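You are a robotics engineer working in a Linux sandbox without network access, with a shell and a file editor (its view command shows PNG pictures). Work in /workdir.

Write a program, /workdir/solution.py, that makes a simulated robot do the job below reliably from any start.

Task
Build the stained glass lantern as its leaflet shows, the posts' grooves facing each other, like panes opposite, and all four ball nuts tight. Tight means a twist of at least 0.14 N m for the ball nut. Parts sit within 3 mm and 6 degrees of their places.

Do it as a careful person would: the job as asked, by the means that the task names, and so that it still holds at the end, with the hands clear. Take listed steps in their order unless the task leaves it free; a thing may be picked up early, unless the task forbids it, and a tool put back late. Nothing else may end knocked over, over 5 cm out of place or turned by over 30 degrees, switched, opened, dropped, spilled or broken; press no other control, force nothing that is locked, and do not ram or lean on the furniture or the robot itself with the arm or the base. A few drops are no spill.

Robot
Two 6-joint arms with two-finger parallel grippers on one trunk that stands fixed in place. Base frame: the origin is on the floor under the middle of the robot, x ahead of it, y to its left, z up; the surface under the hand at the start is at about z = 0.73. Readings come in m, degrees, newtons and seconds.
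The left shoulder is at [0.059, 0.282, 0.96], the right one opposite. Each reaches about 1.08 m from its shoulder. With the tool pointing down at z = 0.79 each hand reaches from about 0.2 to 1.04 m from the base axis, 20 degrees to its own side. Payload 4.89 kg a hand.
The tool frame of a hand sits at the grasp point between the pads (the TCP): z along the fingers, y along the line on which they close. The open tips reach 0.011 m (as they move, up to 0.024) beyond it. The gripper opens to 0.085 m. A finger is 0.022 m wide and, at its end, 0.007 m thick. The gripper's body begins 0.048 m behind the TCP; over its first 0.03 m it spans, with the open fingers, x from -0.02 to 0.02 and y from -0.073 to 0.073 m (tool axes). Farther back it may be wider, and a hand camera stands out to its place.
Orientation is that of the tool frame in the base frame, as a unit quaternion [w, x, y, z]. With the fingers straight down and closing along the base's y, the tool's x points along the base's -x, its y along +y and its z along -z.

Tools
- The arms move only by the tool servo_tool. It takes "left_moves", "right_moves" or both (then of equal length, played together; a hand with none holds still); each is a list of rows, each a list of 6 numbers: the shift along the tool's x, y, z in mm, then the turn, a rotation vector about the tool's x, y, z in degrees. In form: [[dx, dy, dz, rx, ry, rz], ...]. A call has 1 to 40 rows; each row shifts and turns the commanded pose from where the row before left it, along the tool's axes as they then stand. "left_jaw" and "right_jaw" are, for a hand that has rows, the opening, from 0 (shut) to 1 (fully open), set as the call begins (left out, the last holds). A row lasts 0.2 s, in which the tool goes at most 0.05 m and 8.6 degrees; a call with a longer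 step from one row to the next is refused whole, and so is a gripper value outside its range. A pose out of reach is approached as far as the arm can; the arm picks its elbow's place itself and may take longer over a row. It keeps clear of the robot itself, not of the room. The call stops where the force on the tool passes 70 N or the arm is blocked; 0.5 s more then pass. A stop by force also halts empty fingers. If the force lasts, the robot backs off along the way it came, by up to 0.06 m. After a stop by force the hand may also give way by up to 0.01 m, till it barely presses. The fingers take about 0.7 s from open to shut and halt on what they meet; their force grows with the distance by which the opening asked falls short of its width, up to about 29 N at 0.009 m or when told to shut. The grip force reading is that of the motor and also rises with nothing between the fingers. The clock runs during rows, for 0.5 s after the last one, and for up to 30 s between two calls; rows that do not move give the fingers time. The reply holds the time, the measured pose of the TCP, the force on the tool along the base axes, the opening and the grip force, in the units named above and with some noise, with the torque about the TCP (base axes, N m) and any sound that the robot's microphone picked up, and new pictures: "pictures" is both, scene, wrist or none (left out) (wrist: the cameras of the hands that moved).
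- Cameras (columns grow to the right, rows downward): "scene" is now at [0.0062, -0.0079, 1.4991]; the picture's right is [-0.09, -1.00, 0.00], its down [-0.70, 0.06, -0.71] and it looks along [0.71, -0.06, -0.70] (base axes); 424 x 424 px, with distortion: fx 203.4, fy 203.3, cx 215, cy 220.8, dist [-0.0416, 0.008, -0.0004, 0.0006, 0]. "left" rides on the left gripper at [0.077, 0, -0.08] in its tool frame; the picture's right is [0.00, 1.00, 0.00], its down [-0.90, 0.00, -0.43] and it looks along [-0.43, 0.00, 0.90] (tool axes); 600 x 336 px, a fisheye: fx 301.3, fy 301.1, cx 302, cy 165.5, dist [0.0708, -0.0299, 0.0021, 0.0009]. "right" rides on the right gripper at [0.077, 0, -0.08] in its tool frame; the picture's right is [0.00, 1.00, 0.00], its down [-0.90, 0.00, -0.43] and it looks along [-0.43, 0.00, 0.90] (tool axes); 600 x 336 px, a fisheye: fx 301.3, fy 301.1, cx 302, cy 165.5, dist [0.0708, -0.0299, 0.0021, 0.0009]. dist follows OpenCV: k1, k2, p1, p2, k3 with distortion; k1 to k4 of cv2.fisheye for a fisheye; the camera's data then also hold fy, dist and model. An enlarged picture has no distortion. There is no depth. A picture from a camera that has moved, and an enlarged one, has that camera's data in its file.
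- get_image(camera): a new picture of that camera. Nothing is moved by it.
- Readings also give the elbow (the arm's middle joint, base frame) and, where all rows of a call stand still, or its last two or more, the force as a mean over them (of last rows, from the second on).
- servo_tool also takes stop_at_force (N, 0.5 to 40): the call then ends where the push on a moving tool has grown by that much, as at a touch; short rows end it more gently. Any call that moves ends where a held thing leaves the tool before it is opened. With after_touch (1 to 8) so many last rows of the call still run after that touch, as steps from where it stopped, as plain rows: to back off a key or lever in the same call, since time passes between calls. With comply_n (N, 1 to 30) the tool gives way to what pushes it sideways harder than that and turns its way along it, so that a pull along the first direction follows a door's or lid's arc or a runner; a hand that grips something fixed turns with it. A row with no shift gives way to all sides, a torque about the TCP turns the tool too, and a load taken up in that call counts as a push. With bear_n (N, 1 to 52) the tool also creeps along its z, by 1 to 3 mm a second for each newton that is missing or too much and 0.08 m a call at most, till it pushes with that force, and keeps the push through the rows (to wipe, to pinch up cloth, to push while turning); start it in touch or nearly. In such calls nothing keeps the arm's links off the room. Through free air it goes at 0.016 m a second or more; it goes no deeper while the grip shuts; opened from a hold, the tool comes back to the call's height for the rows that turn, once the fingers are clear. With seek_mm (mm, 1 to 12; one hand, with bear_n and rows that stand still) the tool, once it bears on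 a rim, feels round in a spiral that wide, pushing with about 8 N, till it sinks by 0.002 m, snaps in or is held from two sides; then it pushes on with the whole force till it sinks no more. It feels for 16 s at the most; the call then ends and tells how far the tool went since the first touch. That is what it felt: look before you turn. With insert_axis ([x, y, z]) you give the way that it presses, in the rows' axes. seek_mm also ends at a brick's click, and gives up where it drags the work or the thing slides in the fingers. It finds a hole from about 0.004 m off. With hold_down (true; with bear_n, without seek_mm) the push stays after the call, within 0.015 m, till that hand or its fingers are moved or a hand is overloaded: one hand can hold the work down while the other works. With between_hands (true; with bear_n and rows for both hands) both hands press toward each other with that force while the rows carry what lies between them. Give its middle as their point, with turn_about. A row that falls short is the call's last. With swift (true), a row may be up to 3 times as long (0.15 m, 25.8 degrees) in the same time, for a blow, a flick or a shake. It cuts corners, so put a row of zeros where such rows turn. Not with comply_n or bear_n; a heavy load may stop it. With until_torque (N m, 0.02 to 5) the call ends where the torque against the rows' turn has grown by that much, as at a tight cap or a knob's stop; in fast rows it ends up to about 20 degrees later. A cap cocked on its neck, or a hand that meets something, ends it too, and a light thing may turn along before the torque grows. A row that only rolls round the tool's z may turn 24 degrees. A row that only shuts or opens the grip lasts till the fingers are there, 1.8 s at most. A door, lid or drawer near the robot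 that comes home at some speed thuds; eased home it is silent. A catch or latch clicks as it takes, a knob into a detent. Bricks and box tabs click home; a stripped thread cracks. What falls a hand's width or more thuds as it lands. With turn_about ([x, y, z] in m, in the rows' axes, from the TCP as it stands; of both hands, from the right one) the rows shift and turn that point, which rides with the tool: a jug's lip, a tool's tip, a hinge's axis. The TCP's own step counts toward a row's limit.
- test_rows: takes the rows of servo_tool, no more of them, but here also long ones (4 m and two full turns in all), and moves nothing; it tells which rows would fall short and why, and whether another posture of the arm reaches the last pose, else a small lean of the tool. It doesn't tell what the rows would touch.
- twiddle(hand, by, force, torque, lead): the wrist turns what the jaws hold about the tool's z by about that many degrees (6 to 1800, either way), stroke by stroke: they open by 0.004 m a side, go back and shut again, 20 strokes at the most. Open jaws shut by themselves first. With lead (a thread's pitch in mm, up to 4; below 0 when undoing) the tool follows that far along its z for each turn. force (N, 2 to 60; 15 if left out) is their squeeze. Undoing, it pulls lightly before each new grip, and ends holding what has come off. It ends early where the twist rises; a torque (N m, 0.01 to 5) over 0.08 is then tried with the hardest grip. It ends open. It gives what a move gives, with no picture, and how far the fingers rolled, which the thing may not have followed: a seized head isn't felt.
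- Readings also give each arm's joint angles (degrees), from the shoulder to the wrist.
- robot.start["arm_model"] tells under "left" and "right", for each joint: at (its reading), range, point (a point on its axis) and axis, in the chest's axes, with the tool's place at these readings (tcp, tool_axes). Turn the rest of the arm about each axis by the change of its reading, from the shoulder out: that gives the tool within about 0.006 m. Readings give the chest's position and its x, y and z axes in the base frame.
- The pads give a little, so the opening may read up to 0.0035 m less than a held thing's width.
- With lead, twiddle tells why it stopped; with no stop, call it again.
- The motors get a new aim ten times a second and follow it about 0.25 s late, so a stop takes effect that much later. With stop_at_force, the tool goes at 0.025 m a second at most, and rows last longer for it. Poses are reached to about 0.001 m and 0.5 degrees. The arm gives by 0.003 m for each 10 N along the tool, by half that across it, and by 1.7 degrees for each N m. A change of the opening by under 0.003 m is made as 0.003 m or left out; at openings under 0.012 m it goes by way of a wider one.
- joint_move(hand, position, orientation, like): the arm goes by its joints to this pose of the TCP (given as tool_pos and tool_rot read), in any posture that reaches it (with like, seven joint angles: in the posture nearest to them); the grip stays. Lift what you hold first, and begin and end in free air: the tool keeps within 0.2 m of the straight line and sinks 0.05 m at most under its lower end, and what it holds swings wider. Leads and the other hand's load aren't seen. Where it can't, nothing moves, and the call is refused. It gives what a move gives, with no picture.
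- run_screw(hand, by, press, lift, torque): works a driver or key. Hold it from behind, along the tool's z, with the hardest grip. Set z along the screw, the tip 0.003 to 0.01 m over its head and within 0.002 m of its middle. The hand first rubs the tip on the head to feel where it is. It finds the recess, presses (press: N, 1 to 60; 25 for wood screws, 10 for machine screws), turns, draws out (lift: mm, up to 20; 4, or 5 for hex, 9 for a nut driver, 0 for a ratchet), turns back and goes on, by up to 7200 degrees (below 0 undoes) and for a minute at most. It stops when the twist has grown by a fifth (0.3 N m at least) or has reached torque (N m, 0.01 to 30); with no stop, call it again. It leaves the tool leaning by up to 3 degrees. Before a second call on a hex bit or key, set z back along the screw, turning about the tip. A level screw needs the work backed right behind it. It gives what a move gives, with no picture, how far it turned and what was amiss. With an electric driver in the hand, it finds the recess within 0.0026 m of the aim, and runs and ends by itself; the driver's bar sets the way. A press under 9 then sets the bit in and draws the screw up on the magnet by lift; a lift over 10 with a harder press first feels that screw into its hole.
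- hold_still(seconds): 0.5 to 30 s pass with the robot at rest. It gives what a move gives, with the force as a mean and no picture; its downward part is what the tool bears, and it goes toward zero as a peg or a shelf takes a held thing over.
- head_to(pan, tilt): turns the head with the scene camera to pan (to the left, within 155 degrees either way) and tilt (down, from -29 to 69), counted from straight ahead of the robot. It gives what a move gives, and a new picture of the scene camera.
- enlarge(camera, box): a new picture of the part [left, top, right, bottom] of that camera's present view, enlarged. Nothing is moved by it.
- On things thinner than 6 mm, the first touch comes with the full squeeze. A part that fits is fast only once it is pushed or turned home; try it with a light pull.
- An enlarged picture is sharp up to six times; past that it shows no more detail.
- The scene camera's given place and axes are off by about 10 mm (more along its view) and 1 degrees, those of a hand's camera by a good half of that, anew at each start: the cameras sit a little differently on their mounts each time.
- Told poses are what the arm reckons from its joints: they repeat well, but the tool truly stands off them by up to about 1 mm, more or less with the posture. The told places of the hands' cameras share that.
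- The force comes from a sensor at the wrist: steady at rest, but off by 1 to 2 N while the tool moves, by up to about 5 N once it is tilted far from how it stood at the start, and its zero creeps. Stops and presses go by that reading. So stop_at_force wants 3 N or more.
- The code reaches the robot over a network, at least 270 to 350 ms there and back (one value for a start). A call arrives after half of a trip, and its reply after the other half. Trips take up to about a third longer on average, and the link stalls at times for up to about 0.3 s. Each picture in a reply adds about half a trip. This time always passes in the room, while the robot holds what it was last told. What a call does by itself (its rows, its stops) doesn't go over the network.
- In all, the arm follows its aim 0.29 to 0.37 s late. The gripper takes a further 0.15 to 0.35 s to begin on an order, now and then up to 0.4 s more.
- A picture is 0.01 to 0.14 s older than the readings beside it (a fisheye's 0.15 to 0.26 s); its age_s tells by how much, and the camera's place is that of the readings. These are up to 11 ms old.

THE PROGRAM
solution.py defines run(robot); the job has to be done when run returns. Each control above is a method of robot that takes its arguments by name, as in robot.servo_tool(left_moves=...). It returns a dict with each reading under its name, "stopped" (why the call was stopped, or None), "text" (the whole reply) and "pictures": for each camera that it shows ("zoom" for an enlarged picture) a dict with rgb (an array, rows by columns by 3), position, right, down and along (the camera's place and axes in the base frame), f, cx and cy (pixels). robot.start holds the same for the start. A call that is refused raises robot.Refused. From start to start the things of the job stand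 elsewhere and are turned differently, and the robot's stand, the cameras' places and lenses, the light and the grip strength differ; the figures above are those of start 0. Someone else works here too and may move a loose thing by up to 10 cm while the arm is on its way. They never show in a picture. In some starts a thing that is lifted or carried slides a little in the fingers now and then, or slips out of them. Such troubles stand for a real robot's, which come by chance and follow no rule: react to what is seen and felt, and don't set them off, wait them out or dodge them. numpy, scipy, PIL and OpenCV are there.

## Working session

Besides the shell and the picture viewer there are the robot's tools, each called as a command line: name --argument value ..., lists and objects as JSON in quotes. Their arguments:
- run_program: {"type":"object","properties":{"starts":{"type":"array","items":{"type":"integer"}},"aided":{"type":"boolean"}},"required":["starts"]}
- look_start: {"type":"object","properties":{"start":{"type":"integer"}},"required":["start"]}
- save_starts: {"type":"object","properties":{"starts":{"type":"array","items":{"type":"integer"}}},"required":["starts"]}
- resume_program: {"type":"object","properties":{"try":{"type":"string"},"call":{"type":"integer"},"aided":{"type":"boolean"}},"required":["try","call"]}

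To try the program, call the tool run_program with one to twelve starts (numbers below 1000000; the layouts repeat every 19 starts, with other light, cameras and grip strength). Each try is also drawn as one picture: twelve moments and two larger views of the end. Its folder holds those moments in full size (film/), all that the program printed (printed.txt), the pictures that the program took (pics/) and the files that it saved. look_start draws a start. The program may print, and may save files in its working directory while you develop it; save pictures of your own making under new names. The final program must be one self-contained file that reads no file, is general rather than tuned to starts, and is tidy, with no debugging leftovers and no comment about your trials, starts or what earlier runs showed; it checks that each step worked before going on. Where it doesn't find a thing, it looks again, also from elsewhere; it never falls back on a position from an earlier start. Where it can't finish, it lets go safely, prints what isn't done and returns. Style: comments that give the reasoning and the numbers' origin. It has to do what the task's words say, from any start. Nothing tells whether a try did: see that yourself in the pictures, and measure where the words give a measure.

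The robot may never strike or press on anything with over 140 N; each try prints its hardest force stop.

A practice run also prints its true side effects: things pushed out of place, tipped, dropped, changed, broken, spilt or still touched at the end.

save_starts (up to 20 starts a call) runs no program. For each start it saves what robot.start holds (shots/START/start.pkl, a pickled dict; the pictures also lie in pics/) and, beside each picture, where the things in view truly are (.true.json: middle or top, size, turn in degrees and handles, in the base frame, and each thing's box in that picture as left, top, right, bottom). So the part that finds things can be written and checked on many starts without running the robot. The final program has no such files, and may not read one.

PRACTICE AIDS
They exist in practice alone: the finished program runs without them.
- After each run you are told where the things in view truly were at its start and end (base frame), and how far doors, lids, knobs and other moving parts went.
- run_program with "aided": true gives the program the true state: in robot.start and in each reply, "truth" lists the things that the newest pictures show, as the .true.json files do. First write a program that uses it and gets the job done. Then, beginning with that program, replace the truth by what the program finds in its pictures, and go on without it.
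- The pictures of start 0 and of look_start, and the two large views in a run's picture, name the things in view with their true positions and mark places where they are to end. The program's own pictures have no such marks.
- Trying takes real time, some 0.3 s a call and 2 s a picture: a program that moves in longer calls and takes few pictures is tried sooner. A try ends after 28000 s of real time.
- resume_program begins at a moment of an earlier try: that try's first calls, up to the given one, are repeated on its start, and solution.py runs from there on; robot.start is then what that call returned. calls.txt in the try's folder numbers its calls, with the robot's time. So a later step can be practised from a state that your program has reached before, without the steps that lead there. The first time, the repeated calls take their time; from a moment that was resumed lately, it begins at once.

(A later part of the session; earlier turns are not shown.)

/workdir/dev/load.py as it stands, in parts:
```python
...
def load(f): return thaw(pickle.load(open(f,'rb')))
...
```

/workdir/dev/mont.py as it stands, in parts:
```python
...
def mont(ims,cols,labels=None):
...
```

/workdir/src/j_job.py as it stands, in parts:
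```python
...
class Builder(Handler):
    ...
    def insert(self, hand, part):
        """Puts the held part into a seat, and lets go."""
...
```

run_program --starts '[122,123,124,125,126,127,128,129,130,131,132,133]'

```text
start 122: the program ran to its end; ended at 2475 s after 853 calls; force stops 0; side effects: none; picture: runs/031_start122/film.png
truly, at the start (base frame, m): lantern base middle [0.833, -0.019, 0.805], turned 82.0 degrees; candle dish middle [0.68, -0.08, 0.736], turned 140.0 degrees; tea light middle [0.866, -0.343, 0.748], turned -62.0 degrees; grooved corner post middle [0.692, 0.268, 0.795], turned -175.0 degrees; grooved corner post middle [0.695, 0.224, 0.795], turned 95.0 degrees; grooved corner post middle [0.699, 0.18, 0.795], turned -85.0 degrees; grooved corner post middle [0.702, 0.136, 0.795], turned 95.0 degrees; tulip pane middle [0.821, 0.28, 0.794], turned -175.0 degrees; diamond pane middle [0.832, 0.148, 0.794], turned -175.0 degrees; tulip pane middle [0.825, 0.236, 0.794], turned -175.0 degrees; diamond pane middle [0.828, 0.192, 0.794], turned -175.0 degrees; top frame middle [0.851, -0.207, 0.756], turned 92.0 degrees; lantern roof middle [0.519, -0.313, 0.756], turned 41.0 degrees; ball nut middle [0.752, -0.189, 0.75], turned -172.0 degrees; ball nut middle [0.69, 0.016, 0.74], turned -155.0 degrees; ball nut middle [0.571, -0.073, 0.74], turned -102.0 degrees
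truly, at the end (base frame, m): lantern base middle [0.774, 0.02, 0.805], turned 88.0 degrees; candle dish middle [0.774, 0.02, 0.758], turned 166.0 degrees; tea light middle [0.775, 0.019, 0.763], turned -64.0 degrees; grooved corner post middle [0.82, 0.064, 0.807], turned 180.0 degrees; grooved corner post middle [0.728, -0.024, 0.807], turned -2.0 degrees; grooved corner post middle [0.731, 0.066, 0.807], turned -90.0 degrees; grooved corner post middle [0.818, -0.026, 0.807], turned 90.0 degrees; tulip pane middle [0.775, 0.064, 0.806], turned 178.0 degrees; diamond pane middle [0.73, 0.021, 0.806], turned 88.0 degrees; tulip pane middle [0.773, -0.025, 0.806], turned 179.0 degrees; diamond pane middle [0.819, 0.019, 0.806], turned 88.0 degrees; top frame middle [0.774, 0.02, 0.866], turned 89.0 degrees; lantern roof middle [0.774, 0.021, 0.89], turned 89.0 degrees; ball nut middle [0.82, 0.064, 0.882], turned 175.0 degrees; ball nut middle [0.818, -0.026, 0.882], turned -63.0 degrees; ball nut middle [0.728, -0.024, 0.882], turned -38.0 degrees
dish: the fingers missed the dish
nut 2: it slipped out of the fingers
The lantern is built, and all four nuts are tight.

start 123: the program ran to its end; ended at 2479 s after 852 calls; force stops 0; side effects: none; picture: runs/031_start123/film.png
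truly, at the start (base frame, m): lantern base middle [0.569, -0.04, 0.805], turned -11.0 degrees; candle dish middle [0.574, -0.445, 0.736], turned -147.0 degrees; tea light middle [0.605, -0.366, 0.744], turned -18.0 degrees; grooved corner post middle [0.527, 0.265, 0.795], turned 163.0 degrees; grooved corner post middle [0.514, 0.223, 0.795], turned 73.0 degrees; grooved corner post middle [0.502, 0.181, 0.795], turned -107.0 degrees; grooved corner post middle [0.489, 0.138, 0.795], turned 73.0 degrees; tulip pane middle [0.652, 0.229, 0.794], turned 163.0 degrees; diamond pane middle [0.614, 0.103, 0.794], turned 163.0 degrees; tulip pane middle [0.639, 0.187, 0.794], turned 163.0 degrees; diamond pane middle [0.627, 0.145, 0.794], turned 163.0 degrees; top frame middle [0.633, -0.207, 0.756], turned 90.0 degrees; lantern roof middle [0.422, -0.344, 0.764], turned 168.0 degrees; ball nut middle [0.423, -0.023, 0.74], turned 156.0 degrees; ball nut middle [0.721, -0.126, 0.74], turned -106.0 degrees; ball nut middle [0.72, -0.322, 0.74], turned 22.0 degrees
truly, at the end (base frame, m): lantern base middle [0.568, -0.04, 0.805], turned -11.0 degrees; candle dish middle [0.569, -0.04, 0.758], turned -71.0 degrees; tea light middle [0.568, -0.04, 0.763], turned 60.0 degrees; grooved corner post middle [0.621, -0.005, 0.807], turned 169.0 degrees; grooved corner post middle [0.604, -0.093, 0.807], turned 79.0 degrees; grooved corner post middle [0.533, 0.013, 0.807], turned -102.0 degrees; grooved corner post middle [0.515, -0.076, 0.807], turned -10.0 degrees; tulip pane middle [0.524, -0.031, 0.806], turned 79.0 degrees; diamond pane middle [0.56, -0.084, 0.806], turned 169.0 degrees; tulip pane middle [0.613, -0.049, 0.806], turned 79.0 degrees; diamond pane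 middle [0.577, 0.004, 0.806], turned 169.0 degrees; top frame middle [0.569, -0.04, 0.866], turned 79.0 degrees; lantern roof middle [0.57, -0.041, 0.89], turned 168.0 degrees; ball nut middle [0.515, -0.076, 0.882], turned -92.0 degrees; ball nut middle [0.621, -0.005, 0.882], turned -87.0 degrees; ball nut middle [0.604, -0.093, 0.882], turned 32.0 degrees
The lantern is built, and all four nuts are tight.

start 124: the program ran to its end; ended at 2624 s after 911 calls; force stops 0; side effects: none; picture: runs/031_start124/film.png
truly, at the start (base frame, m): lantern base middle [0.704, -0.019, 0.805], turned 91.0 degrees; candle dish middle [0.706, -0.263, 0.746], turned -79.0 degrees; tea light middle [0.563, -0.003, 0.738], turned -172.0 degrees; grooved corner post middle [0.614, 0.273, 0.795], turned 175.0 degrees; grooved corner post middle [0.61, 0.229, 0.795], turned 85.0 degrees; grooved corner post middle [0.606, 0.186, 0.795], turned -95.0 degrees; grooved corner post middle [0.602, 0.142, 0.795], turned 85.0 degrees; tulip pane middle [0.744, 0.264, 0.794], turned 175.0 degrees; diamond pane middle [0.732, 0.132, 0.794], turned 175.0 degrees; tulip pane middle [0.74, 0.22, 0.794], turned 175.0 degrees; diamond pane middle [0.736, 0.176, 0.794], turned 175.0 degrees; top frame middle [0.834, -0.179, 0.756], turned 91.0 degrees; lantern roof middle [0.663, -0.393, 0.756], turned -6.0 degrees; ball nut middle [0.603, -0.278, 0.74], turned 178.0 degrees; ball nut middle [0.896, -0.293, 0.75], turned -72.0 degrees; ball nut middle [0.568, -0.116, 0.74], turned -178.0 degrees
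truly, at the end (base frame, m): lantern base middle [0.704, -0.019, 0.805], turned 91.0 degrees; candle dish middle [0.704, -0.02, 0.758], turned -36.0 degrees; tea light middle [0.704, -0.019, 0.763], turned -170.0 degrees; grooved corner post middle [0.748, 0.027, 0.807], turned -179.0 degrees; grooved corner post middle [0.75, -0.063, 0.807], turned 92.0 degrees; grooved corner post middle [0.658, 0.024, 0.807], turned -89.0 degrees; grooved corner post middle [0.66, -0.066, 0.807], turned 1.0 degrees; tulip pane middle [0.704, 0.025, 0.806], turned -178.0 degrees; diamond pane middle [0.66, -0.022, 0.806], turned 91.0 degrees; tulip pane middle [0.706, -0.064, 0.806], turned -179.0 degrees; diamond pane middle [0.749, -0.017, 0.806], turned 91.0 degrees; top frame middle [0.705, -0.019, 0.866], turned 91.0 degrees; lantern roof middle [0.705, -0.02, 0.89], turned 1.0 degrees; ball nut middle [0.658, 0.025, 0.882], turned -28.0 degrees; ball nut middle [0.75, -0.063, 0.882], turned -47.0 degrees; ball nut middle [0.748, 0.026, 0.882], turned -75.0 degrees
nut 3: the nut 3 is no longer where it was
The lantern is built, and all four nuts are tight.

start 125: the program ran to its end; ended at 2642 s after 943 calls; force stops 0; side effects: none; picture: runs/031_start125/film.png
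truly, at the start (base frame, m): lantern base middle [0.786, -0.005, 0.805], turned -91.0 degrees; candle dish middle [0.654, -0.196, 0.746], turned -143.0 degrees; tea light middle [0.546, -0.154, 0.738], turned 151.0 degrees; grooved corner post middle [0.661, 0.26, 0.795], turned 175.0 degrees; grooved corner post middle [0.657, 0.216, 0.795], turned 85.0 degrees; grooved corner post middle [0.653, 0.173, 0.795], turned -95.0 degrees; grooved corner post middle [0.65, 0.129, 0.795], turned 85.0 degrees; tulip pane middle [0.79, 0.251, 0.794], turned 175.0 degrees; diamond pane middle [0.779, 0.12, 0.794], turned 175.0 degrees; tulip pane middle [0.787, 0.207, 0.794], turned 175.0 degrees; diamond pane middle [0.783, 0.163, 0.794], turned 175.0 degrees; top frame middle [0.837, -0.195, 0.756], turned 89.0 degrees; lantern roof middle [0.592, -0.019, 0.756], turned -61.0 degrees; ball nut middle [0.82, -0.37, 0.74], turned 28.0 degrees; ball nut middle [0.884, -0.358, 0.742], turned -104.0 degrees; ball nut middle [0.614, -0.307, 0.74], turned 152.0 degrees
truly, at the end (base frame, m): lantern base middle [0.753, -0.017, 0.805], turned -104.0 degrees; candle dish middle [0.753, -0.017, 0.758], turned -142.0 degrees; tea light middle [0.753, -0.017, 0.763], turned 104.0 degrees; grooved corner post middle [0.808, 0.016, 0.807], turned 164.0 degrees; grooved corner post middle [0.698, -0.049, 0.807], turned -14.0 degrees; grooved corner post middle [0.721, 0.038, 0.807], turned -104.0 degrees; grooved corner post middle [0.785, -0.071, 0.807], turned 77.0 degrees; tulip pane middle [0.764, 0.026, 0.806], turned 166.0 degrees; diamond pane middle [0.796, -0.027, 0.806], turned -104.0 degrees; tulip pane middle [0.742, -0.061, 0.806], turned 166.0 degrees; diamond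 pane middle [0.71, -0.006, 0.806], turned 75.0 degrees; top frame middle [0.754, -0.017, 0.866], turned 76.0 degrees; lantern roof middle [0.754, -0.017, 0.89], turned -104.0 degrees; ball nut middle [0.808, 0.016, 0.882], turned -110.0 degrees; ball nut middle [0.785, -0.071, 0.882], turned -106.0 degrees; ball nut middle [0.698, -0.049, 0.882], turned 24.0 degrees
light: the light is no longer where it was
The lantern is built, and all four nuts are tight.

start 126: the program ran to its end; ended at 2388 s after 787 calls; force stops 0; side effects: none; picture: runs/031_start126/film.png
truly, at the start (base frame, m): lantern base middle [0.558, -0.157, 0.805], turned -93.0 degrees; candle dish middle [0.527, -0.346, 0.746], turned -13.0 degrees; tea light middle [0.453, -0.526, 0.738], turned -64.0 degrees; grooved corner post middle [0.452, 0.191, 0.795], turned 174.0 degrees; grooved corner post middle [0.447, 0.147, 0.795], turned 84.0 degrees; grooved corner post middle [0.443, 0.103, 0.795], turned -96.0 degrees; grooved corner post middle [0.438, 0.059, 0.795], turned 84.0 degrees; tulip pane middle [0.581, 0.179, 0.794], turned 174.0 degrees; diamond pane middle [0.568, 0.048, 0.794], turned 174.0 degrees; tulip pane middle [0.577, 0.135, 0.794], turned 174.0 degrees; diamond pane middle [0.572, 0.091, 0.794], turned 174.0 degrees; top frame middle [0.633, -0.307, 0.756], turned 90.0 degrees; lantern roof middle [0.366, -0.087, 0.756], turned 35.0 degrees; ball nut middle [0.693, -0.478, 0.74], turned -72.0 degrees; ball nut middle [0.403, -0.405, 0.74], turned 179.0 degrees; ball nut middle [0.397, -0.203, 0.74], turned 78.0 degrees
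truly, at the end (base frame, m): lantern base middle [0.557, -0.156, 0.805], turned -93.0 degrees; candle dish middle [0.557, -0.156, 0.758], turned -25.0 degrees; tea light middle [0.557, -0.156, 0.763], turned 24.0 degrees; grooved corner post middle [0.604, -0.113, 0.807], turned 177.0 degrees; grooved corner post middle [0.6, -0.203, 0.807], turned 86.0 degrees; grooved corner post middle [0.514, -0.109, 0.807], turned -92.0 degrees; grooved corner post middle [0.51, -0.2, 0.807], turned -4.0 degrees; tulip pane middle [0.56, -0.112, 0.806], turned 178.0 degrees; diamond pane middle [0.603, -0.158, 0.806], turned 88.0 degrees; tulip pane middle [0.555, -0.202, 0.806], turned 178.0 degrees; diamond pane middle [0.513, -0.154, 0.806], turned 87.0 degrees; top frame middle [0.558, -0.156, 0.866], turned 88.0 degrees; lantern roof middle [0.558, -0.156, 0.89], turned -3.0 degrees; ball nut middle [0.514, -0.109, 0.882], turned -105.0 degrees; ball nut middle [0.51, -0.199, 0.882], turned -28.0 degrees; ball nut middle [0.6, -0.204, 0.882], turned -142.0 degrees
The lantern is built, and all four nuts are tight.

start 127: the program ran to its end; ended at 2371 s after 835 calls; force stops 0; side effects: none; picture: runs/031_start127/film.png
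truly, at the start (base frame, m): lantern base middle [0.433, -0.043, 0.805], turned 90.0 degrees; candle dish middle [0.292, -0.203, 0.736], turned 110.0 degrees; tea light middle [0.452, -0.444, 0.738], turned -119.0 degrees; grooved corner post middle [0.504, 0.241, 0.795], turned -171.0 degrees; grooved corner post middle [0.511, 0.198, 0.795], turned 99.0 degrees; grooved corner post middle [0.517, 0.154, 0.795], turned -81.0 degrees; grooved corner post middle [0.524, 0.111, 0.795], turned 99.0 degrees; tulip pane middle [0.633, 0.262, 0.794], turned -171.0 degrees; diamond pane middle [0.652, 0.132, 0.794], turned -171.0 degrees; tulip pane middle [0.639, 0.219, 0.794], turned -171.0 degrees; diamond pane middle [0.646, 0.175, 0.794], turned -171.0 degrees; top frame middle [0.633, -0.207, 0.756], turned 90.0 degrees; lantern roof middle [0.619, -0.022, 0.756], turned -179.0 degrees; ball nut middle [0.429, -0.338, 0.744], turned -159.0 degrees; ball nut middle [0.417, -0.203, 0.74], turned -114.0 degrees; ball nut middle [0.65, -0.383, 0.74], turned 166.0 degrees
truly, at the end (base frame, m): lantern base middle [0.432, -0.042, 0.805], turned 90.0 degrees; grooved corner post middle [0.477, 0.004, 0.807], turned 180.0 degrees; grooved corner post middle [0.477, -0.086, 0.807], turned 88.0 degrees; grooved corner post middle [0.387, 0.003, 0.807], turned -90.0 degrees; grooved corner post middle [0.387, -0.087, 0.807], turned 2.0 degrees; tulip pane middle [0.432, 0.004, 0.806], turned -179.0 degrees; diamond pane middle [0.386, -0.041, 0.806], turned 90.0 degrees; tulip pane middle [0.433, -0.087, 0.806], turned -180.0 degrees; diamond pane middle [0.477, -0.041, 0.806], turned -90.0 degrees; top frame middle [0.432, -0.041, 0.866], turned 90.0 degrees; lantern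 roof middle [0.432, -0.041, 0.89], turned -180.0 degrees; ball nut middle [0.477, 0.003, 0.882], turned -93.0 degrees; ball nut middle [0.387, -0.087, 0.882], turned 19.0 degrees; ball nut middle [0.387, 0.003, 0.882], turned -14.0 degrees; ball nut middle [0.477, -0.087, 0.882], turned -73.0 degrees; short collar middle [0.461, 0.418, 0.745], turned 90.0 degrees
dish: it slipped out of the fingers
The lantern is built, and all four nuts are tight.

start 128: the program ran to its end; ended at 2485 s after 846 calls; force stops 0; side effects: none; picture: runs/031_start128/film.png
truly, at the start (base frame, m): lantern base middle [0.623, -0.115, 0.805], turned -86.0 degrees; candle dish middle [0.466, -0.172, 0.736], turned -80.0 degrees; tea light middle [0.409, -0.388, 0.738], turned 152.0 degrees; grooved corner post middle [0.441, 0.143, 0.795], turned 180.0 degrees; grooved corner post middle [0.441, 0.099, 0.795], turned 90.0 degrees; grooved corner post middle [0.441, 0.055, 0.795], turned -90.0 degrees; grooved corner post middle [0.441, 0.011, 0.795], turned 90.0 degrees; tulip pane middle [0.571, 0.144, 0.794], turned 180.0 degrees; diamond pane middle [0.571, 0.012, 0.794], turned 180.0 degrees; tulip pane middle [0.571, 0.1, 0.794], turned 180.0 degrees; diamond pane middle [0.571, 0.056, 0.794], turned 180.0 degrees; top frame middle [0.692, -0.313, 0.756], turned 89.0 degrees; lantern roof middle [0.382, -0.286, 0.756], turned -176.0 degrees; ball nut middle [0.578, -0.489, 0.74], turned 39.0 degrees; ball nut middle [0.752, -0.17, 0.74], turned 67.0 degrees; ball nut middle [0.468, -0.43, 0.74], turned -74.0 degrees
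truly, at the end (base frame, m): lantern base middle [0.622, -0.115, 0.805], turned -86.0 degrees; candle dish middle [0.622, -0.115, 0.758], turned -78.0 degrees; tea light middle [0.622, -0.116, 0.763], turned 157.0 degrees; grooved corner post middle [0.664, -0.067, 0.807], turned -175.0 degrees; grooved corner post middle [0.67, -0.156, 0.807], turned 94.0 degrees; grooved corner post middle [0.574, -0.073, 0.807], turned -88.0 degrees; grooved corner post middle [0.58, -0.164, 0.807], turned 4.0 degrees; tulip pane middle [0.618, -0.071, 0.806], turned -176.0 degrees; diamond pane middle [0.667, -0.111, 0.806], turned -86.0 degrees; tulip pane middle [0.626, -0.16, 0.806], turned -176.0 degrees; diamond pane middle [0.576, -0.119, 0.806], turned 94.0 degrees; top frame middle [0.622, -0.115, 0.866], turned 94.0 degrees; lantern roof middle [0.621, -0.115, 0.89], turned -176.0 degrees; ball nut middle [0.67, -0.157, 0.882], turned -141.0 degrees; ball nut middle [0.664, -0.067, 0.882], turned -153.0 degrees; ball nut middle [0.581, -0.163, 0.882], turned 81.0 degrees
nut 3: it slipped out of the fingers
The lantern is built, and all four nuts are tight.

start 129: the program ran to its end; ended at 2432 s after 801 calls; force stops 0; side effects: none; picture: runs/031_start129/film.png
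truly, at the start (base frame, m): lantern base middle [0.754, -0.019, 0.805], turned -97.0 degrees; candle dish middle [0.881, -0.075, 0.736], turned -94.0 degrees; tea light middle [0.597, -0.348, 0.744], turned -50.0 degrees; grooved corner post middle [0.668, 0.237, 0.795], turned -155.0 degrees; grooved corner post middle [0.686, 0.197, 0.795], turned 115.0 degrees; grooved corner post middle [0.705, 0.157, 0.795], turned -65.0 degrees; grooved corner post middle [0.723, 0.117, 0.795], turned 115.0 degrees; tulip pane middle [0.785, 0.293, 0.794], turned -155.0 degrees; diamond pane middle [0.84, 0.173, 0.794], turned -155.0 degrees; tulip pane middle [0.804, 0.253, 0.794], turned -155.0 degrees; diamond pane middle [0.822, 0.213, 0.794], turned -155.0 degrees; top frame middle [0.814, -0.25, 0.756], turned 88.0 degrees; lantern roof middle [0.6, -0.001, 0.756], turned -96.0 degrees; ball nut middle [0.638, -0.157, 0.742], turned 96.0 degrees; ball nut middle [0.653, -0.294, 0.75], turned -27.0 degrees; ball nut middle [0.735, -0.152, 0.74], turned 57.0 degrees
truly, at the end (base frame, m): lantern base middle [0.754, -0.019, 0.805], turned -97.0 degrees; candle dish middle [0.753, -0.019, 0.758], turned -74.0 degrees; tea light middle [0.754, -0.02, 0.763], turned -41.0 degrees; grooved corner post middle [0.805, 0.02, 0.807], turned 173.0 degrees; grooved corner post middle [0.703, -0.058, 0.807], turned -6.0 degrees; grooved corner post middle [0.715, 0.031, 0.807], turned -97.0 degrees; grooved corner post middle [0.793, -0.07, 0.807], turned 82.0 degrees; tulip pane middle [0.76, 0.025, 0.806], turned 172.0 degrees; diamond pane middle [0.71, -0.013, 0.806], turned -98.0 degrees; tulip pane middle [0.748, -0.063, 0.806], turned 172.0 degrees; diamond pane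 middle [0.799, -0.025, 0.806], turned -98.0 degrees; top frame middle [0.755, -0.019, 0.866], turned 82.0 degrees; lantern roof middle [0.754, -0.019, 0.89], turned -98.0 degrees; ball nut middle [0.703, -0.058, 0.882], turned 79.0 degrees; ball nut middle [0.715, 0.031, 0.882], turned 180.0 degrees; ball nut middle [0.804, 0.02, 0.882], turned 29.0 degrees
The lantern is built, and all four nuts are tight.

start 130: the program ran to its end; ended at 2485 s after 848 calls; force stops 0; side effects: none; picture: runs/031_start130/film.png
truly, at the start (base frame, m): lantern base middle [0.516, -0.033, 0.805], turned 165.0 degrees; candle dish middle [0.683, -0.416, 0.736], turned 141.0 degrees; tea light middle [0.575, -0.285, 0.748], turned -42.0 degrees; grooved corner post middle [0.602, 0.309, 0.795], turned 159.0 degrees; grooved corner post middle [0.586, 0.268, 0.795], turned 69.0 degrees; grooved corner post middle [0.57, 0.227, 0.795], turned -111.0 degrees; grooved corner post middle [0.554, 0.186, 0.795], turned 69.0 degrees; tulip pane middle [0.724, 0.264, 0.794], turned 159.0 degrees; diamond pane middle [0.676, 0.141, 0.794], turned 159.0 degrees; tulip pane middle [0.708, 0.223, 0.794], turned 159.0 degrees; diamond pane middle [0.692, 0.182, 0.794], turned 159.0 degrees; top frame middle [0.733, -0.207, 0.756], turned 90.0 degrees; lantern roof middle [0.533, -0.411, 0.756], turned 163.0 degrees; ball nut middle [0.698, -0.101, 0.74], turned -77.0 degrees; ball nut middle [0.763, -0.095, 0.74], turned -49.0 degrees; ball nut middle [0.471, -0.206, 0.74], turned -142.0 degrees
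truly, at the end (base frame, m): lantern base middle [0.515, -0.033, 0.805], turned 165.0 degrees; candle dish middle [0.514, -0.034, 0.758], turned 157.0 degrees; tea light middle [0.515, -0.034, 0.763], turned -39.0 degrees; grooved corner post middle [0.57, -0.002, 0.807], turned 165.0 degrees; grooved corner post middle [0.547, -0.088, 0.807], turned 73.0 degrees; grooved corner post middle [0.483, 0.022, 0.807], turned -105.0 degrees; grooved corner post middle [0.459, -0.065, 0.807], turned -14.0 degrees; tulip pane middle [0.559, -0.046, 0.806], turned 75.0 degrees; diamond pane middle [0.502, -0.076, 0.806], turned -15.0 degrees; tulip pane middle [0.471, -0.022, 0.806], turned 75.0 degrees; diamond pane middle [0.526, 0.01, 0.806], turned -15.0 degrees; top frame middle [0.515, -0.033, 0.866], turned 75.0 degrees; lantern roof middle [0.514, -0.034, 0.89], turned -105.0 degrees; ball nut middle [0.57, -0.001, 0.882], turned -126.0 degrees; ball nut middle [0.546, -0.088, 0.882], turned -105.0 degrees; ball nut middle [0.459, -0.065, 0.882], turned 9.0 degrees
nut 1: it slipped out of the fingers
roof: the roof is no longer where it was
The lantern is built, and all four nuts are tight.

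start 131: the program ran to its end; ended at 2300 s after 806 calls; force stops 0; side effects: none; picture: runs/031_start131/film.png
truly, at the start (base frame, m): lantern base middle [0.548, -0.023, 0.805], turned 8.0 degrees; candle dish middle [0.378, 0.035, 0.736], turned -101.0 degrees; tea light middle [0.424, -0.172, 0.744], turned -59.0 degrees; grooved corner post middle [0.439, 0.243, 0.795], turned -158.0 degrees; grooved corner post middle [0.455, 0.202, 0.795], turned 112.0 degrees; grooved corner post middle [0.472, 0.162, 0.795], turned -68.0 degrees; grooved corner post middle [0.489, 0.121, 0.795], turned 112.0 degrees; tulip pane middle [0.558, 0.294, 0.794], turned -158.0 degrees; diamond pane middle [0.608, 0.172, 0.794], turned -158.0 degrees; tulip pane middle [0.575, 0.253, 0.794], turned -158.0 degrees; diamond pane middle [0.592, 0.212, 0.794], turned -158.0 degrees; top frame middle [0.633, -0.207, 0.756], turned 90.0 degrees; lantern roof middle [0.686, -0.076, 0.756], turned 58.0 degrees; ball nut middle [0.448, -0.396, 0.74], turned -175.0 degrees; ball nut middle [0.653, -0.379, 0.74], turned -55.0 degrees; ball nut middle [0.403, -0.241, 0.74], turned -145.0 degrees
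truly, at the end (base frame, m): lantern base middle [0.547, -0.022, 0.805], turned 8.0 degrees; candle dish middle [0.548, -0.022, 0.758], turned -136.0 degrees; tea light middle [0.547, -0.023, 0.763], turned -66.0 degrees; grooved corner post middle [0.586, 0.028, 0.807], turned -172.0 degrees; grooved corner post middle [0.598, -0.061, 0.807], turned 98.0 degrees; grooved corner post middle [0.497, 0.016, 0.807], turned -82.0 degrees; grooved corner post middle [0.509, -0.072, 0.807], turned 6.0 degrees; tulip pane middle [0.542, 0.022, 0.806], turned -173.0 degrees; diamond pane middle [0.504, -0.028, 0.806], turned -82.0 degrees; tulip pane middle [0.554, -0.067, 0.806], turned -173.0 degrees; diamond pane middle [0.593, -0.017, 0.806], turned -82.0 degrees; top frame middle [0.548, -0.022, 0.866], turned 97.0 degrees; lantern roof middle [0.549, -0.021, 0.89], turned 97.0 degrees; ball nut middle [0.586, 0.029, 0.882], turned 0.0 degrees; ball nut middle [0.497, 0.017, 0.882], turned 11.0 degrees; ball nut middle [0.509, -0.072, 0.882], turned 1.0 degrees
roof: the fingers missed the roof
The lantern is built, and all four nuts are tight.

start 132: the program ran to its end; ended at 2742 s after 1054 calls; force stops 0; side effects: none; picture: runs/031_start132/film.png
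truly, at the start (base frame, m): lantern base middle [0.596, -0.04, 0.805], turned -80.0 degrees; candle dish middle [0.28, -0.19, 0.736], turned -123.0 degrees; tea light middle [0.54, -0.236, 0.748], turned -61.0 degrees; grooved corner post middle [0.481, 0.278, 0.795], turned 175.0 degrees; grooved corner post middle [0.477, 0.234, 0.795], turned 85.0 degrees; grooved corner post middle [0.473, 0.191, 0.795], turned -95.0 degrees; grooved corner post middle [0.469, 0.147, 0.795], turned 85.0 degrees; tulip pane middle [0.611, 0.268, 0.794], turned 175.0 degrees; diamond pane middle [0.599, 0.137, 0.794], turned 175.0 degrees; tulip pane middle [0.607, 0.224, 0.794], turned 175.0 degrees; diamond pane middle [0.603, 0.181, 0.794], turned 175.0 degrees; top frame middle [0.659, -0.252, 0.756], turned 90.0 degrees; lantern roof middle [0.344, -0.023, 0.756], turned 155.0 degrees; ball nut middle [0.38, -0.157, 0.74], turned -128.0 degrees; ball nut middle [0.455, -0.038, 0.74], turned -86.0 degrees; ball nut middle [0.467, -0.253, 0.75], turned -173.0 degrees
truly, at the end (base frame, m): lantern base middle [0.595, -0.041, 0.805], turned -80.0 degrees; candle dish middle [0.596, -0.041, 0.758], turned -117.0 degrees; tea light middle [0.596, -0.041, 0.763], turned -69.0 degrees; grooved corner post middle [0.632, 0.011, 0.807], turned -170.0 degrees; grooved corner post middle [0.648, -0.078, 0.807], turned 100.0 degrees; grooved corner post middle [0.543, -0.004, 0.807], turned -80.0 degrees; grooved corner post middle [0.559, -0.093, 0.807], turned 11.0 degrees; tulip pane middle [0.589, 0.003, 0.806], turned -170.0 degrees; diamond pane middle [0.64, -0.034, 0.806], turned 100.0 degrees; tulip pane middle [0.603, -0.085, 0.806], turned -170.0 degrees; diamond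 pane middle [0.551, -0.048, 0.806], turned 100.0 degrees; top frame middle [0.595, -0.042, 0.866], turned 100.0 degrees; lantern roof middle [0.595, -0.041, 0.89], turned 100.0 degrees; ball nut middle [0.632, 0.011, 0.882], turned -124.0 degrees; ball nut middle [0.559, -0.093, 0.882], turned 53.0 degrees; ball nut middle [0.647, -0.078, 0.882], turned -30.0 degrees
The lantern is built, and all four nuts are tight.

start 133: the program ran to its end; ended at 2867 s after 1040 calls; force stops 0; side effects: none; picture: runs/031_start133/film.png
truly, at the start (base frame, m): lantern base middle [0.717, -0.031, 0.805], turned -94.0 degrees; candle dish middle [0.539, -0.065, 0.736], turned 128.0 degrees; tea light middle [0.866, 0.027, 0.738], turned -75.0 degrees; grooved corner post middle [0.602, 0.22, 0.795], turned -177.0 degrees; grooved corner post middle [0.604, 0.176, 0.795], turned 93.0 degrees; grooved corner post middle [0.607, 0.133, 0.795], turned -87.0 degrees; grooved corner post middle [0.609, 0.089, 0.795], turned 93.0 degrees; tulip pane middle [0.732, 0.229, 0.794], turned -177.0 degrees; diamond pane middle [0.739, 0.097, 0.794], turned -177.0 degrees; tulip pane middle [0.734, 0.185, 0.794], turned -177.0 degrees; diamond pane middle [0.736, 0.141, 0.794], turned -177.0 degrees; top frame middle [0.84, -0.194, 0.756], turned 88.0 degrees; lantern roof middle [0.699, -0.444, 0.756], turned -158.0 degrees; ball nut middle [0.623, -0.256, 0.74], turned 161.0 degrees; ball nut middle [0.922, -0.243, 0.74], turned -114.0 degrees; ball nut middle [0.921, -0.089, 0.74], turned -9.0 degrees
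truly, at the end (base frame, m): lantern base middle [0.717, -0.031, 0.805], turned -94.0 degrees; candle dish middle [0.717, -0.031, 0.758], turned 167.0 degrees; grooved corner post middle [0.765, 0.011, 0.807], turned 177.0 degrees; grooved corner post middle [0.759, -0.079, 0.807], turned 85.0 degrees; grooved corner post middle [0.676, 0.017, 0.807], turned -93.0 degrees; grooved corner post middle [0.669, -0.073, 0.807], turned -4.0 degrees; tulip pane middle [0.72, 0.014, 0.806], turned 176.0 degrees; diamond pane middle [0.673, -0.027, 0.806], turned -94.0 degrees; tulip pane middle [0.714, -0.077, 0.806], turned 176.0 degrees; diamond pane middle [0.763, -0.035, 0.806], turned -94.0 degrees; top frame middle [0.718, -0.031, 0.866], turned 86.0 degrees; lantern roof middle [0.718, -0.031, 0.89], turned -94.0 degrees; ball nut middle [0.676, 0.017, 0.882], turned 55.0 degrees; ball nut middle [0.765, 0.011, 0.882], turned 125.0 degrees; ball nut middle [0.759, -0.079, 0.882], turned 114.0 degrees; ball nut middle [0.669, -0.072, 0.882], turned -82.0 degrees
post 3: it slipped out of the fingers
nut 2: it slipped out of the fingers
nut 2: it slipped out of the fingers
nut 4: the fingers missed the nut 4
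nut 4: it slipped out of the fingers
nut 4: the fingers missed the nut 4
nut 4: the fingers missed the nut 4
The lantern is built, and all four nuts are tight.
```

```bash
cd /workdir; ls runs/031_start133 runs/031_start133/film; ls runs/031_start133/pics | tail -4; grep -n -i twiddle runs/031_start133/calls.txt | cut -c1-260 | head -12; for s in $(seq 122 133); do echo -n "$s: twiddles $(grep -ci twiddle runs/031_start$s/calls.txt), torque reached $(grep -c 'torque asked for' runs/031_start$s/calls.txt); "; done; cat dev/mont.py
```

```text
runs/031_start133:
calls.txt
film
film.png
pics
printed.txt
solution.py

runs/031_start133/film:
00_0s.png
01_60s.png
02_124s.png
03_263s.png
04_408s.png
05_630s.png
06_864s.png
07_1071s.png
08_1322s.png
09_1928s.png
10_2426s.png
11_2867s.png
993_zoom.json
993_zoom.png
995_zoom.json
995_zoom.png
653:653 1431.2 s twiddle
654:654 1493.0 s twiddle
655:655 1538.0 s twiddle
755:755 1821.5 s twiddle
756:756 1882.8 s twiddle
757:757 1927.7 s twiddle
844:844 2182.1 s twiddle
845:845 2243.4 s twiddle
846:846 2280.1 s twiddle
983:983 2652.1 s twiddle
984:984 2713.2 s twiddle
985:985 2749.5 s twiddle
122: twiddles 12, torque reached 0; 123: twiddles 12, torque reached 0; 124: twiddles 12, torque reached 0; 125: twiddles 12, torque reached 0; 126: twiddles 12, torque reached 0; 127: twiddles 12, torque reached 0; 128: twiddles 12, torque reached 0; 129: twiddles 12, torque reached 0; 130: twiddles 12, torque reached 0; 131: twiddles 12, torque reached 0; 132: twiddles 12, torque reached 0; 133: twiddles 12, torque reached 0; #!/usr/bin/env python3
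# usage: mont.py out cols scale files...
import sys, cv2, numpy as np, os
def mont(ims,cols,labels=None):
    h=max(i.shape[0] for i in ims); w=max(i.shape[1] for i in ims)
    rows=(len(ims)+cols-1)//cols
    g=np.zeros((rows*h,cols*w,3),np.uint8)
    for k,i in enumerate(ims):
        y,x=k//cols*h,k%cols*w
        g[y:y+i.shape[0],x:x+i.shape[1]]=i
        if labels: 
            cv2.putText(g,str(labels[k]),(x+3,y+14),0,0.45,(0,0,0),3)
            cv2.putText(g,str(labels[k]),(x+3,y+14),0,0.45,(0,255,255),1)
    return g
if __name__=='__main__':
    out,cols,sc=sys.argv[1],int(sys.argv[2]),float(sys.argv[3])
    ims=[cv2.resize(cv2.imread(f),None,fx=sc,fy=sc,interpolation=cv2.INTER_CUBIC if sc>1 else cv2.INTER_AREA) for f in sys.argv[4:]]
    cv2.imwrite(out,mont(ims,cols,[os.path.basename(f)[:-4] for f in sys.argv[4:]]))
```

View /workdir/runs/031_start133/film.png

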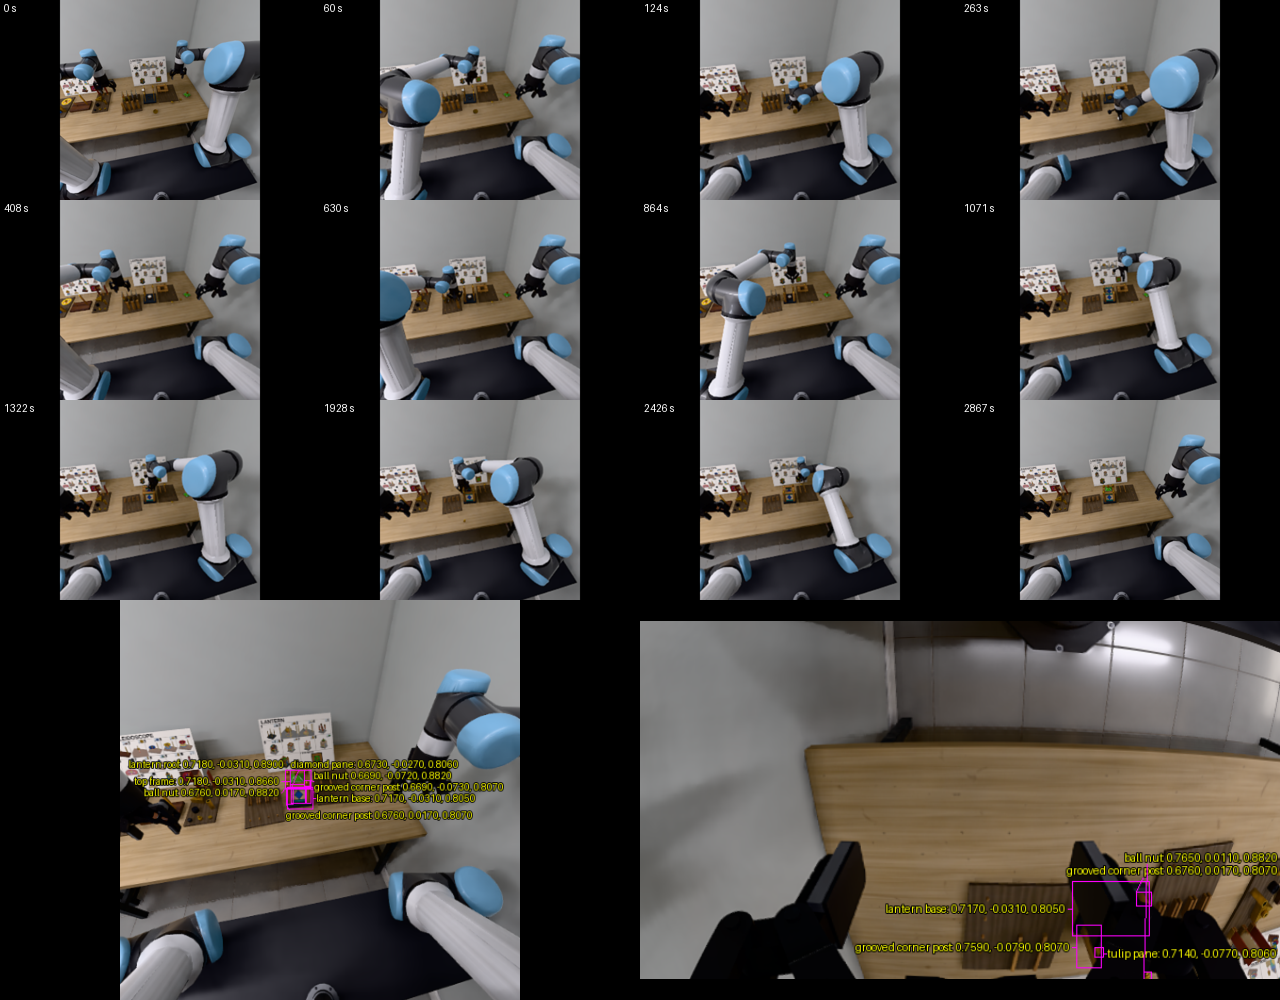

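```bash
cd /workdir; cat > /tmp/ends.py <<'EOF'
import sys, glob, json, os, cv2, numpy as np
sys.path.insert(0, 'dev'); from mont import mont
run = sys.argv[1]; starts = range(int(sys.argv[2]), int(sys.argv[3]) + 1)
last, inner, lab = [], [], []
for s in starts:
    fs = sorted(glob.glob(f'runs/{run}_start{s}/pics/*_zoom.png'), key=lambda f: int(os.path.basename(f).split('_')[0]))
    last.append(cv2.resize(cv2.imread(fs[-2]), (330, 330), interpolation=cv2.INTER_AREA)); lab.append(s)
    # the view straight down into the lantern: camera looks along a line through its middle, from 230 mm over the posts
    js = [(json.load(open(f[:-3] + 'json')), f) for f in fs]
    top = [f for j, f in js if abs(j['position'][2] - 1.092) < 0.004 and j['along'][2] < -0.99]
    inner.append(cv2.resize(cv2.imread(top[-1]), (330, 330), interpolation=cv2.INTER_AREA) if top else np.zeros((330, 330, 3), np.uint8))
cv2.imwrite('view/last.png', mont(last, 4, lab)); cv2.imwrite('view/inner.png', mont(inner, 4, lab))
EOF
python /tmp/ends.py 031 122 133
```

```text
(no output)
```

View /workdir/view/last.png

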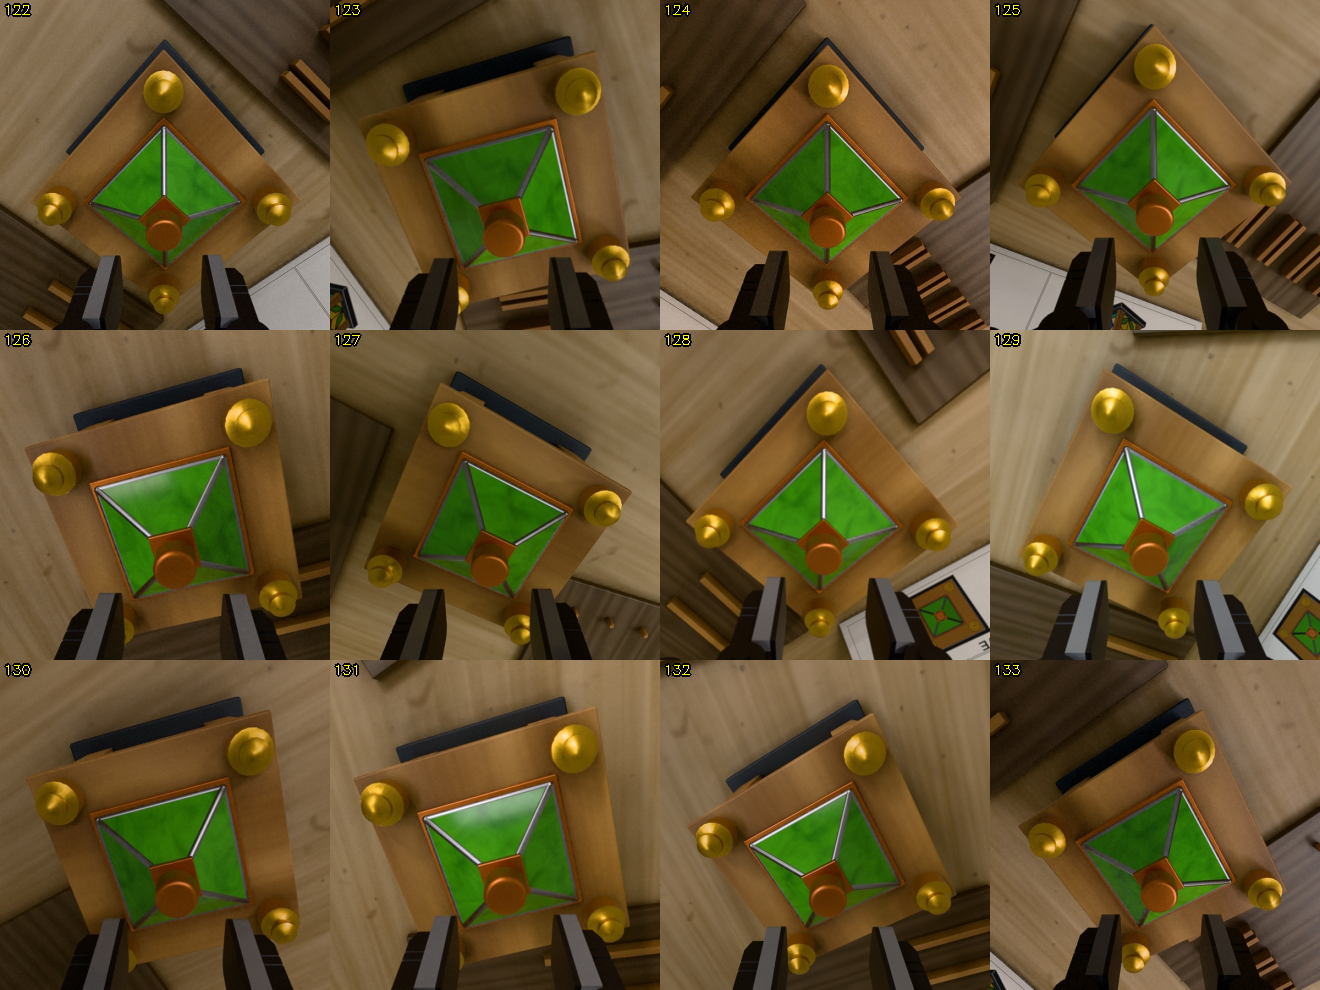

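View /workdir/view/inner.png

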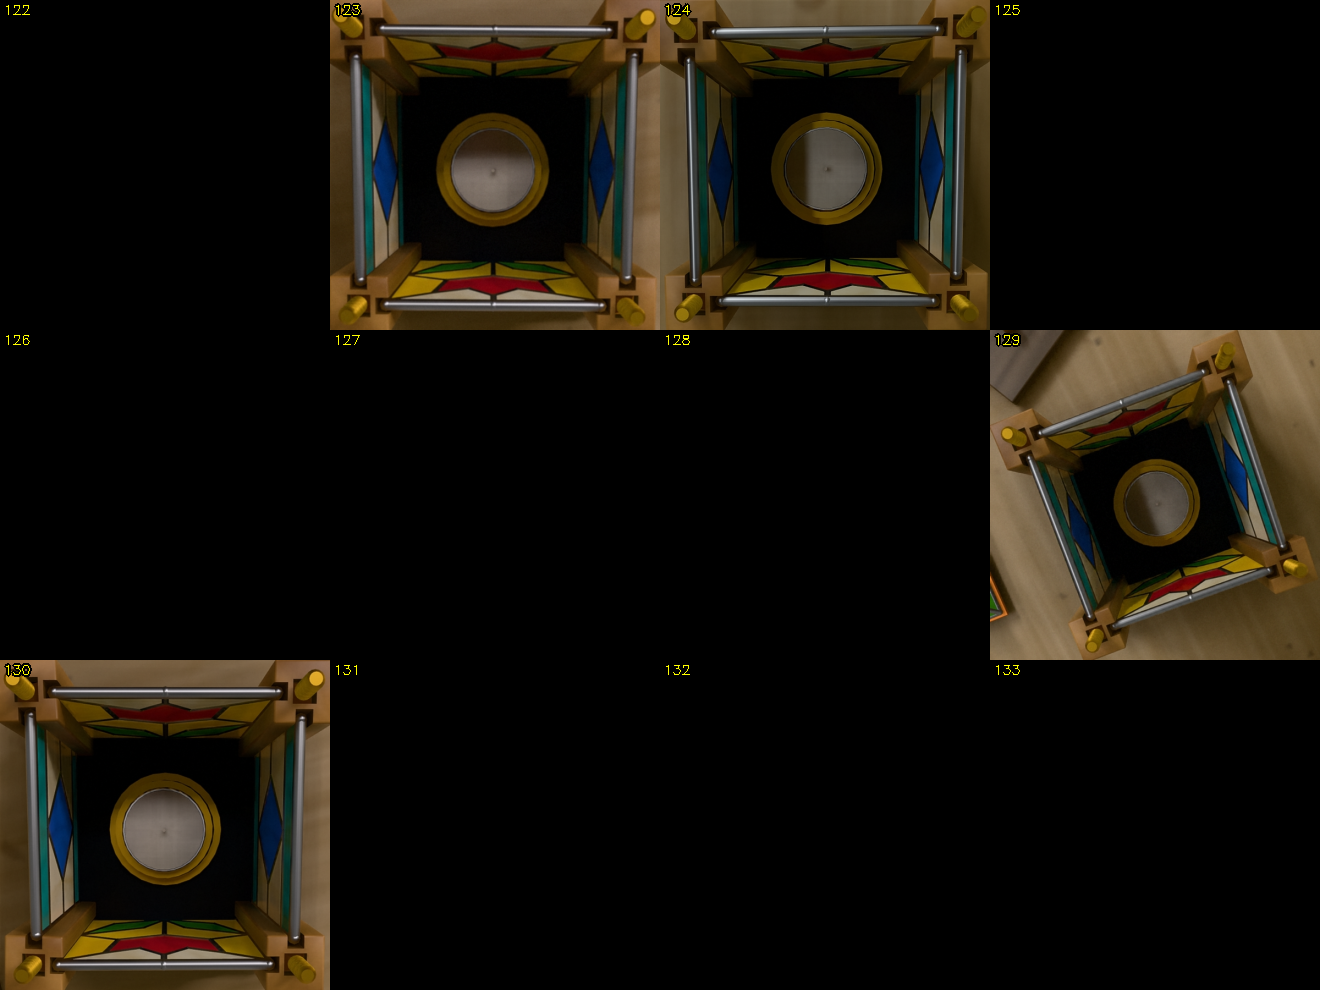

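```bash
cd /workdir; sed -i "s/< 0.004 and/< 0.016 and/" /tmp/ends.py; python /tmp/ends.py 031 122 133
```

```text
(no output)
```

View /workdir/view/inner.png

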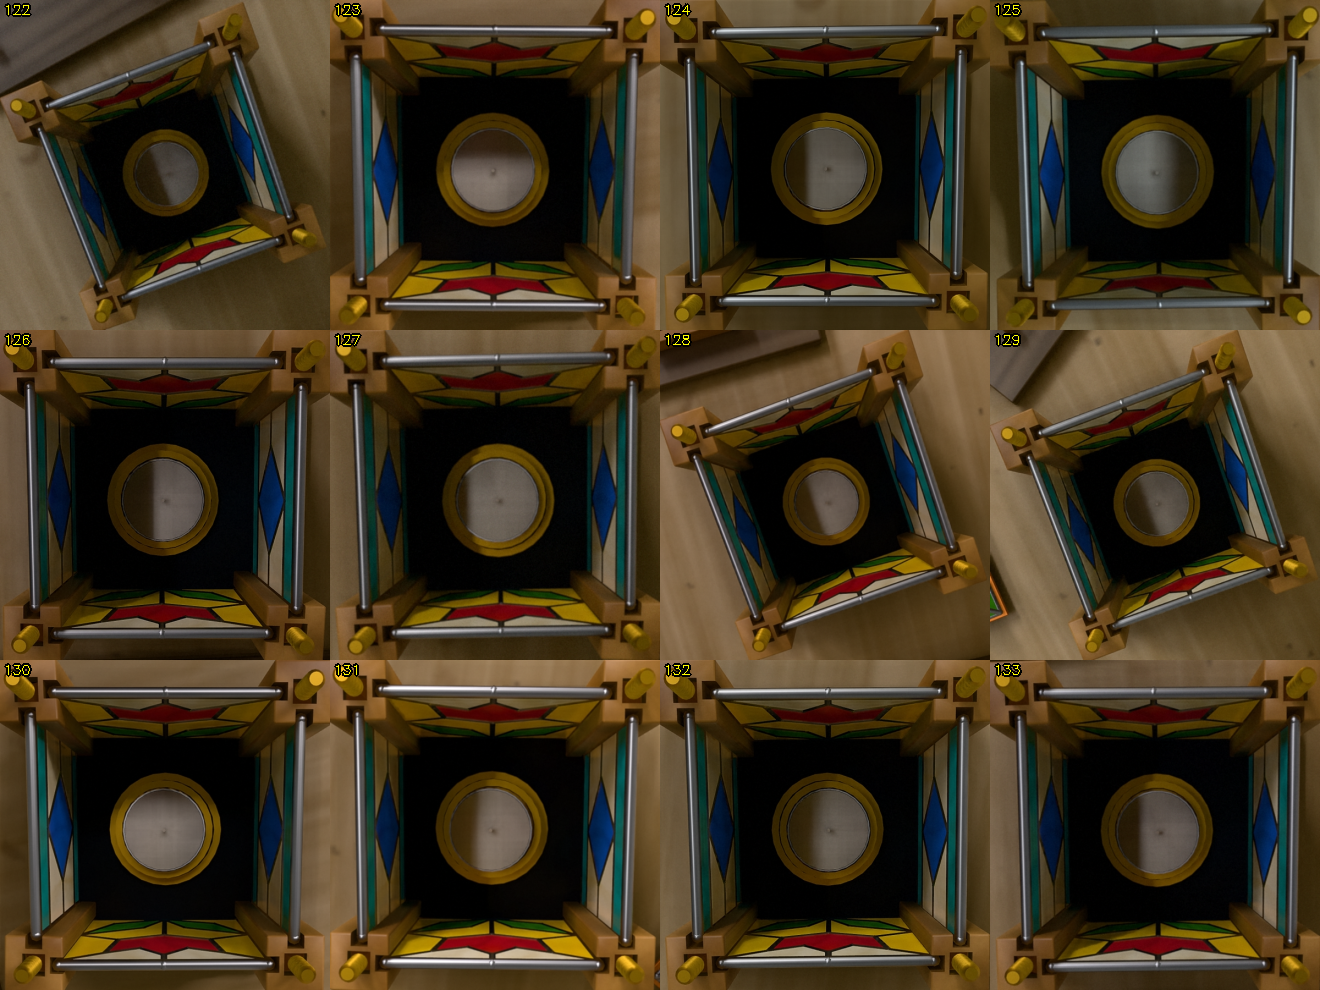

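```bash
cd /workdir; cmp solution.py runs/031_start133/solution.py && echo identical; cat runs/031_start*/printed.txt | sed 's/^[a-z]* *[0-9]*: //; s/the [a-z]* *[0-9]* is no/is no/; s/missed the.*/missed/' | sort | uniq -c; grep -l slipped runs/031_start*/printed.txt | wc -l
```

```text
identical
     12 The lantern is built, and all four nuts are tight.
      3 is no longer where it was
      8 it slipped out of the fingers
      5 the fingers missed
5
```

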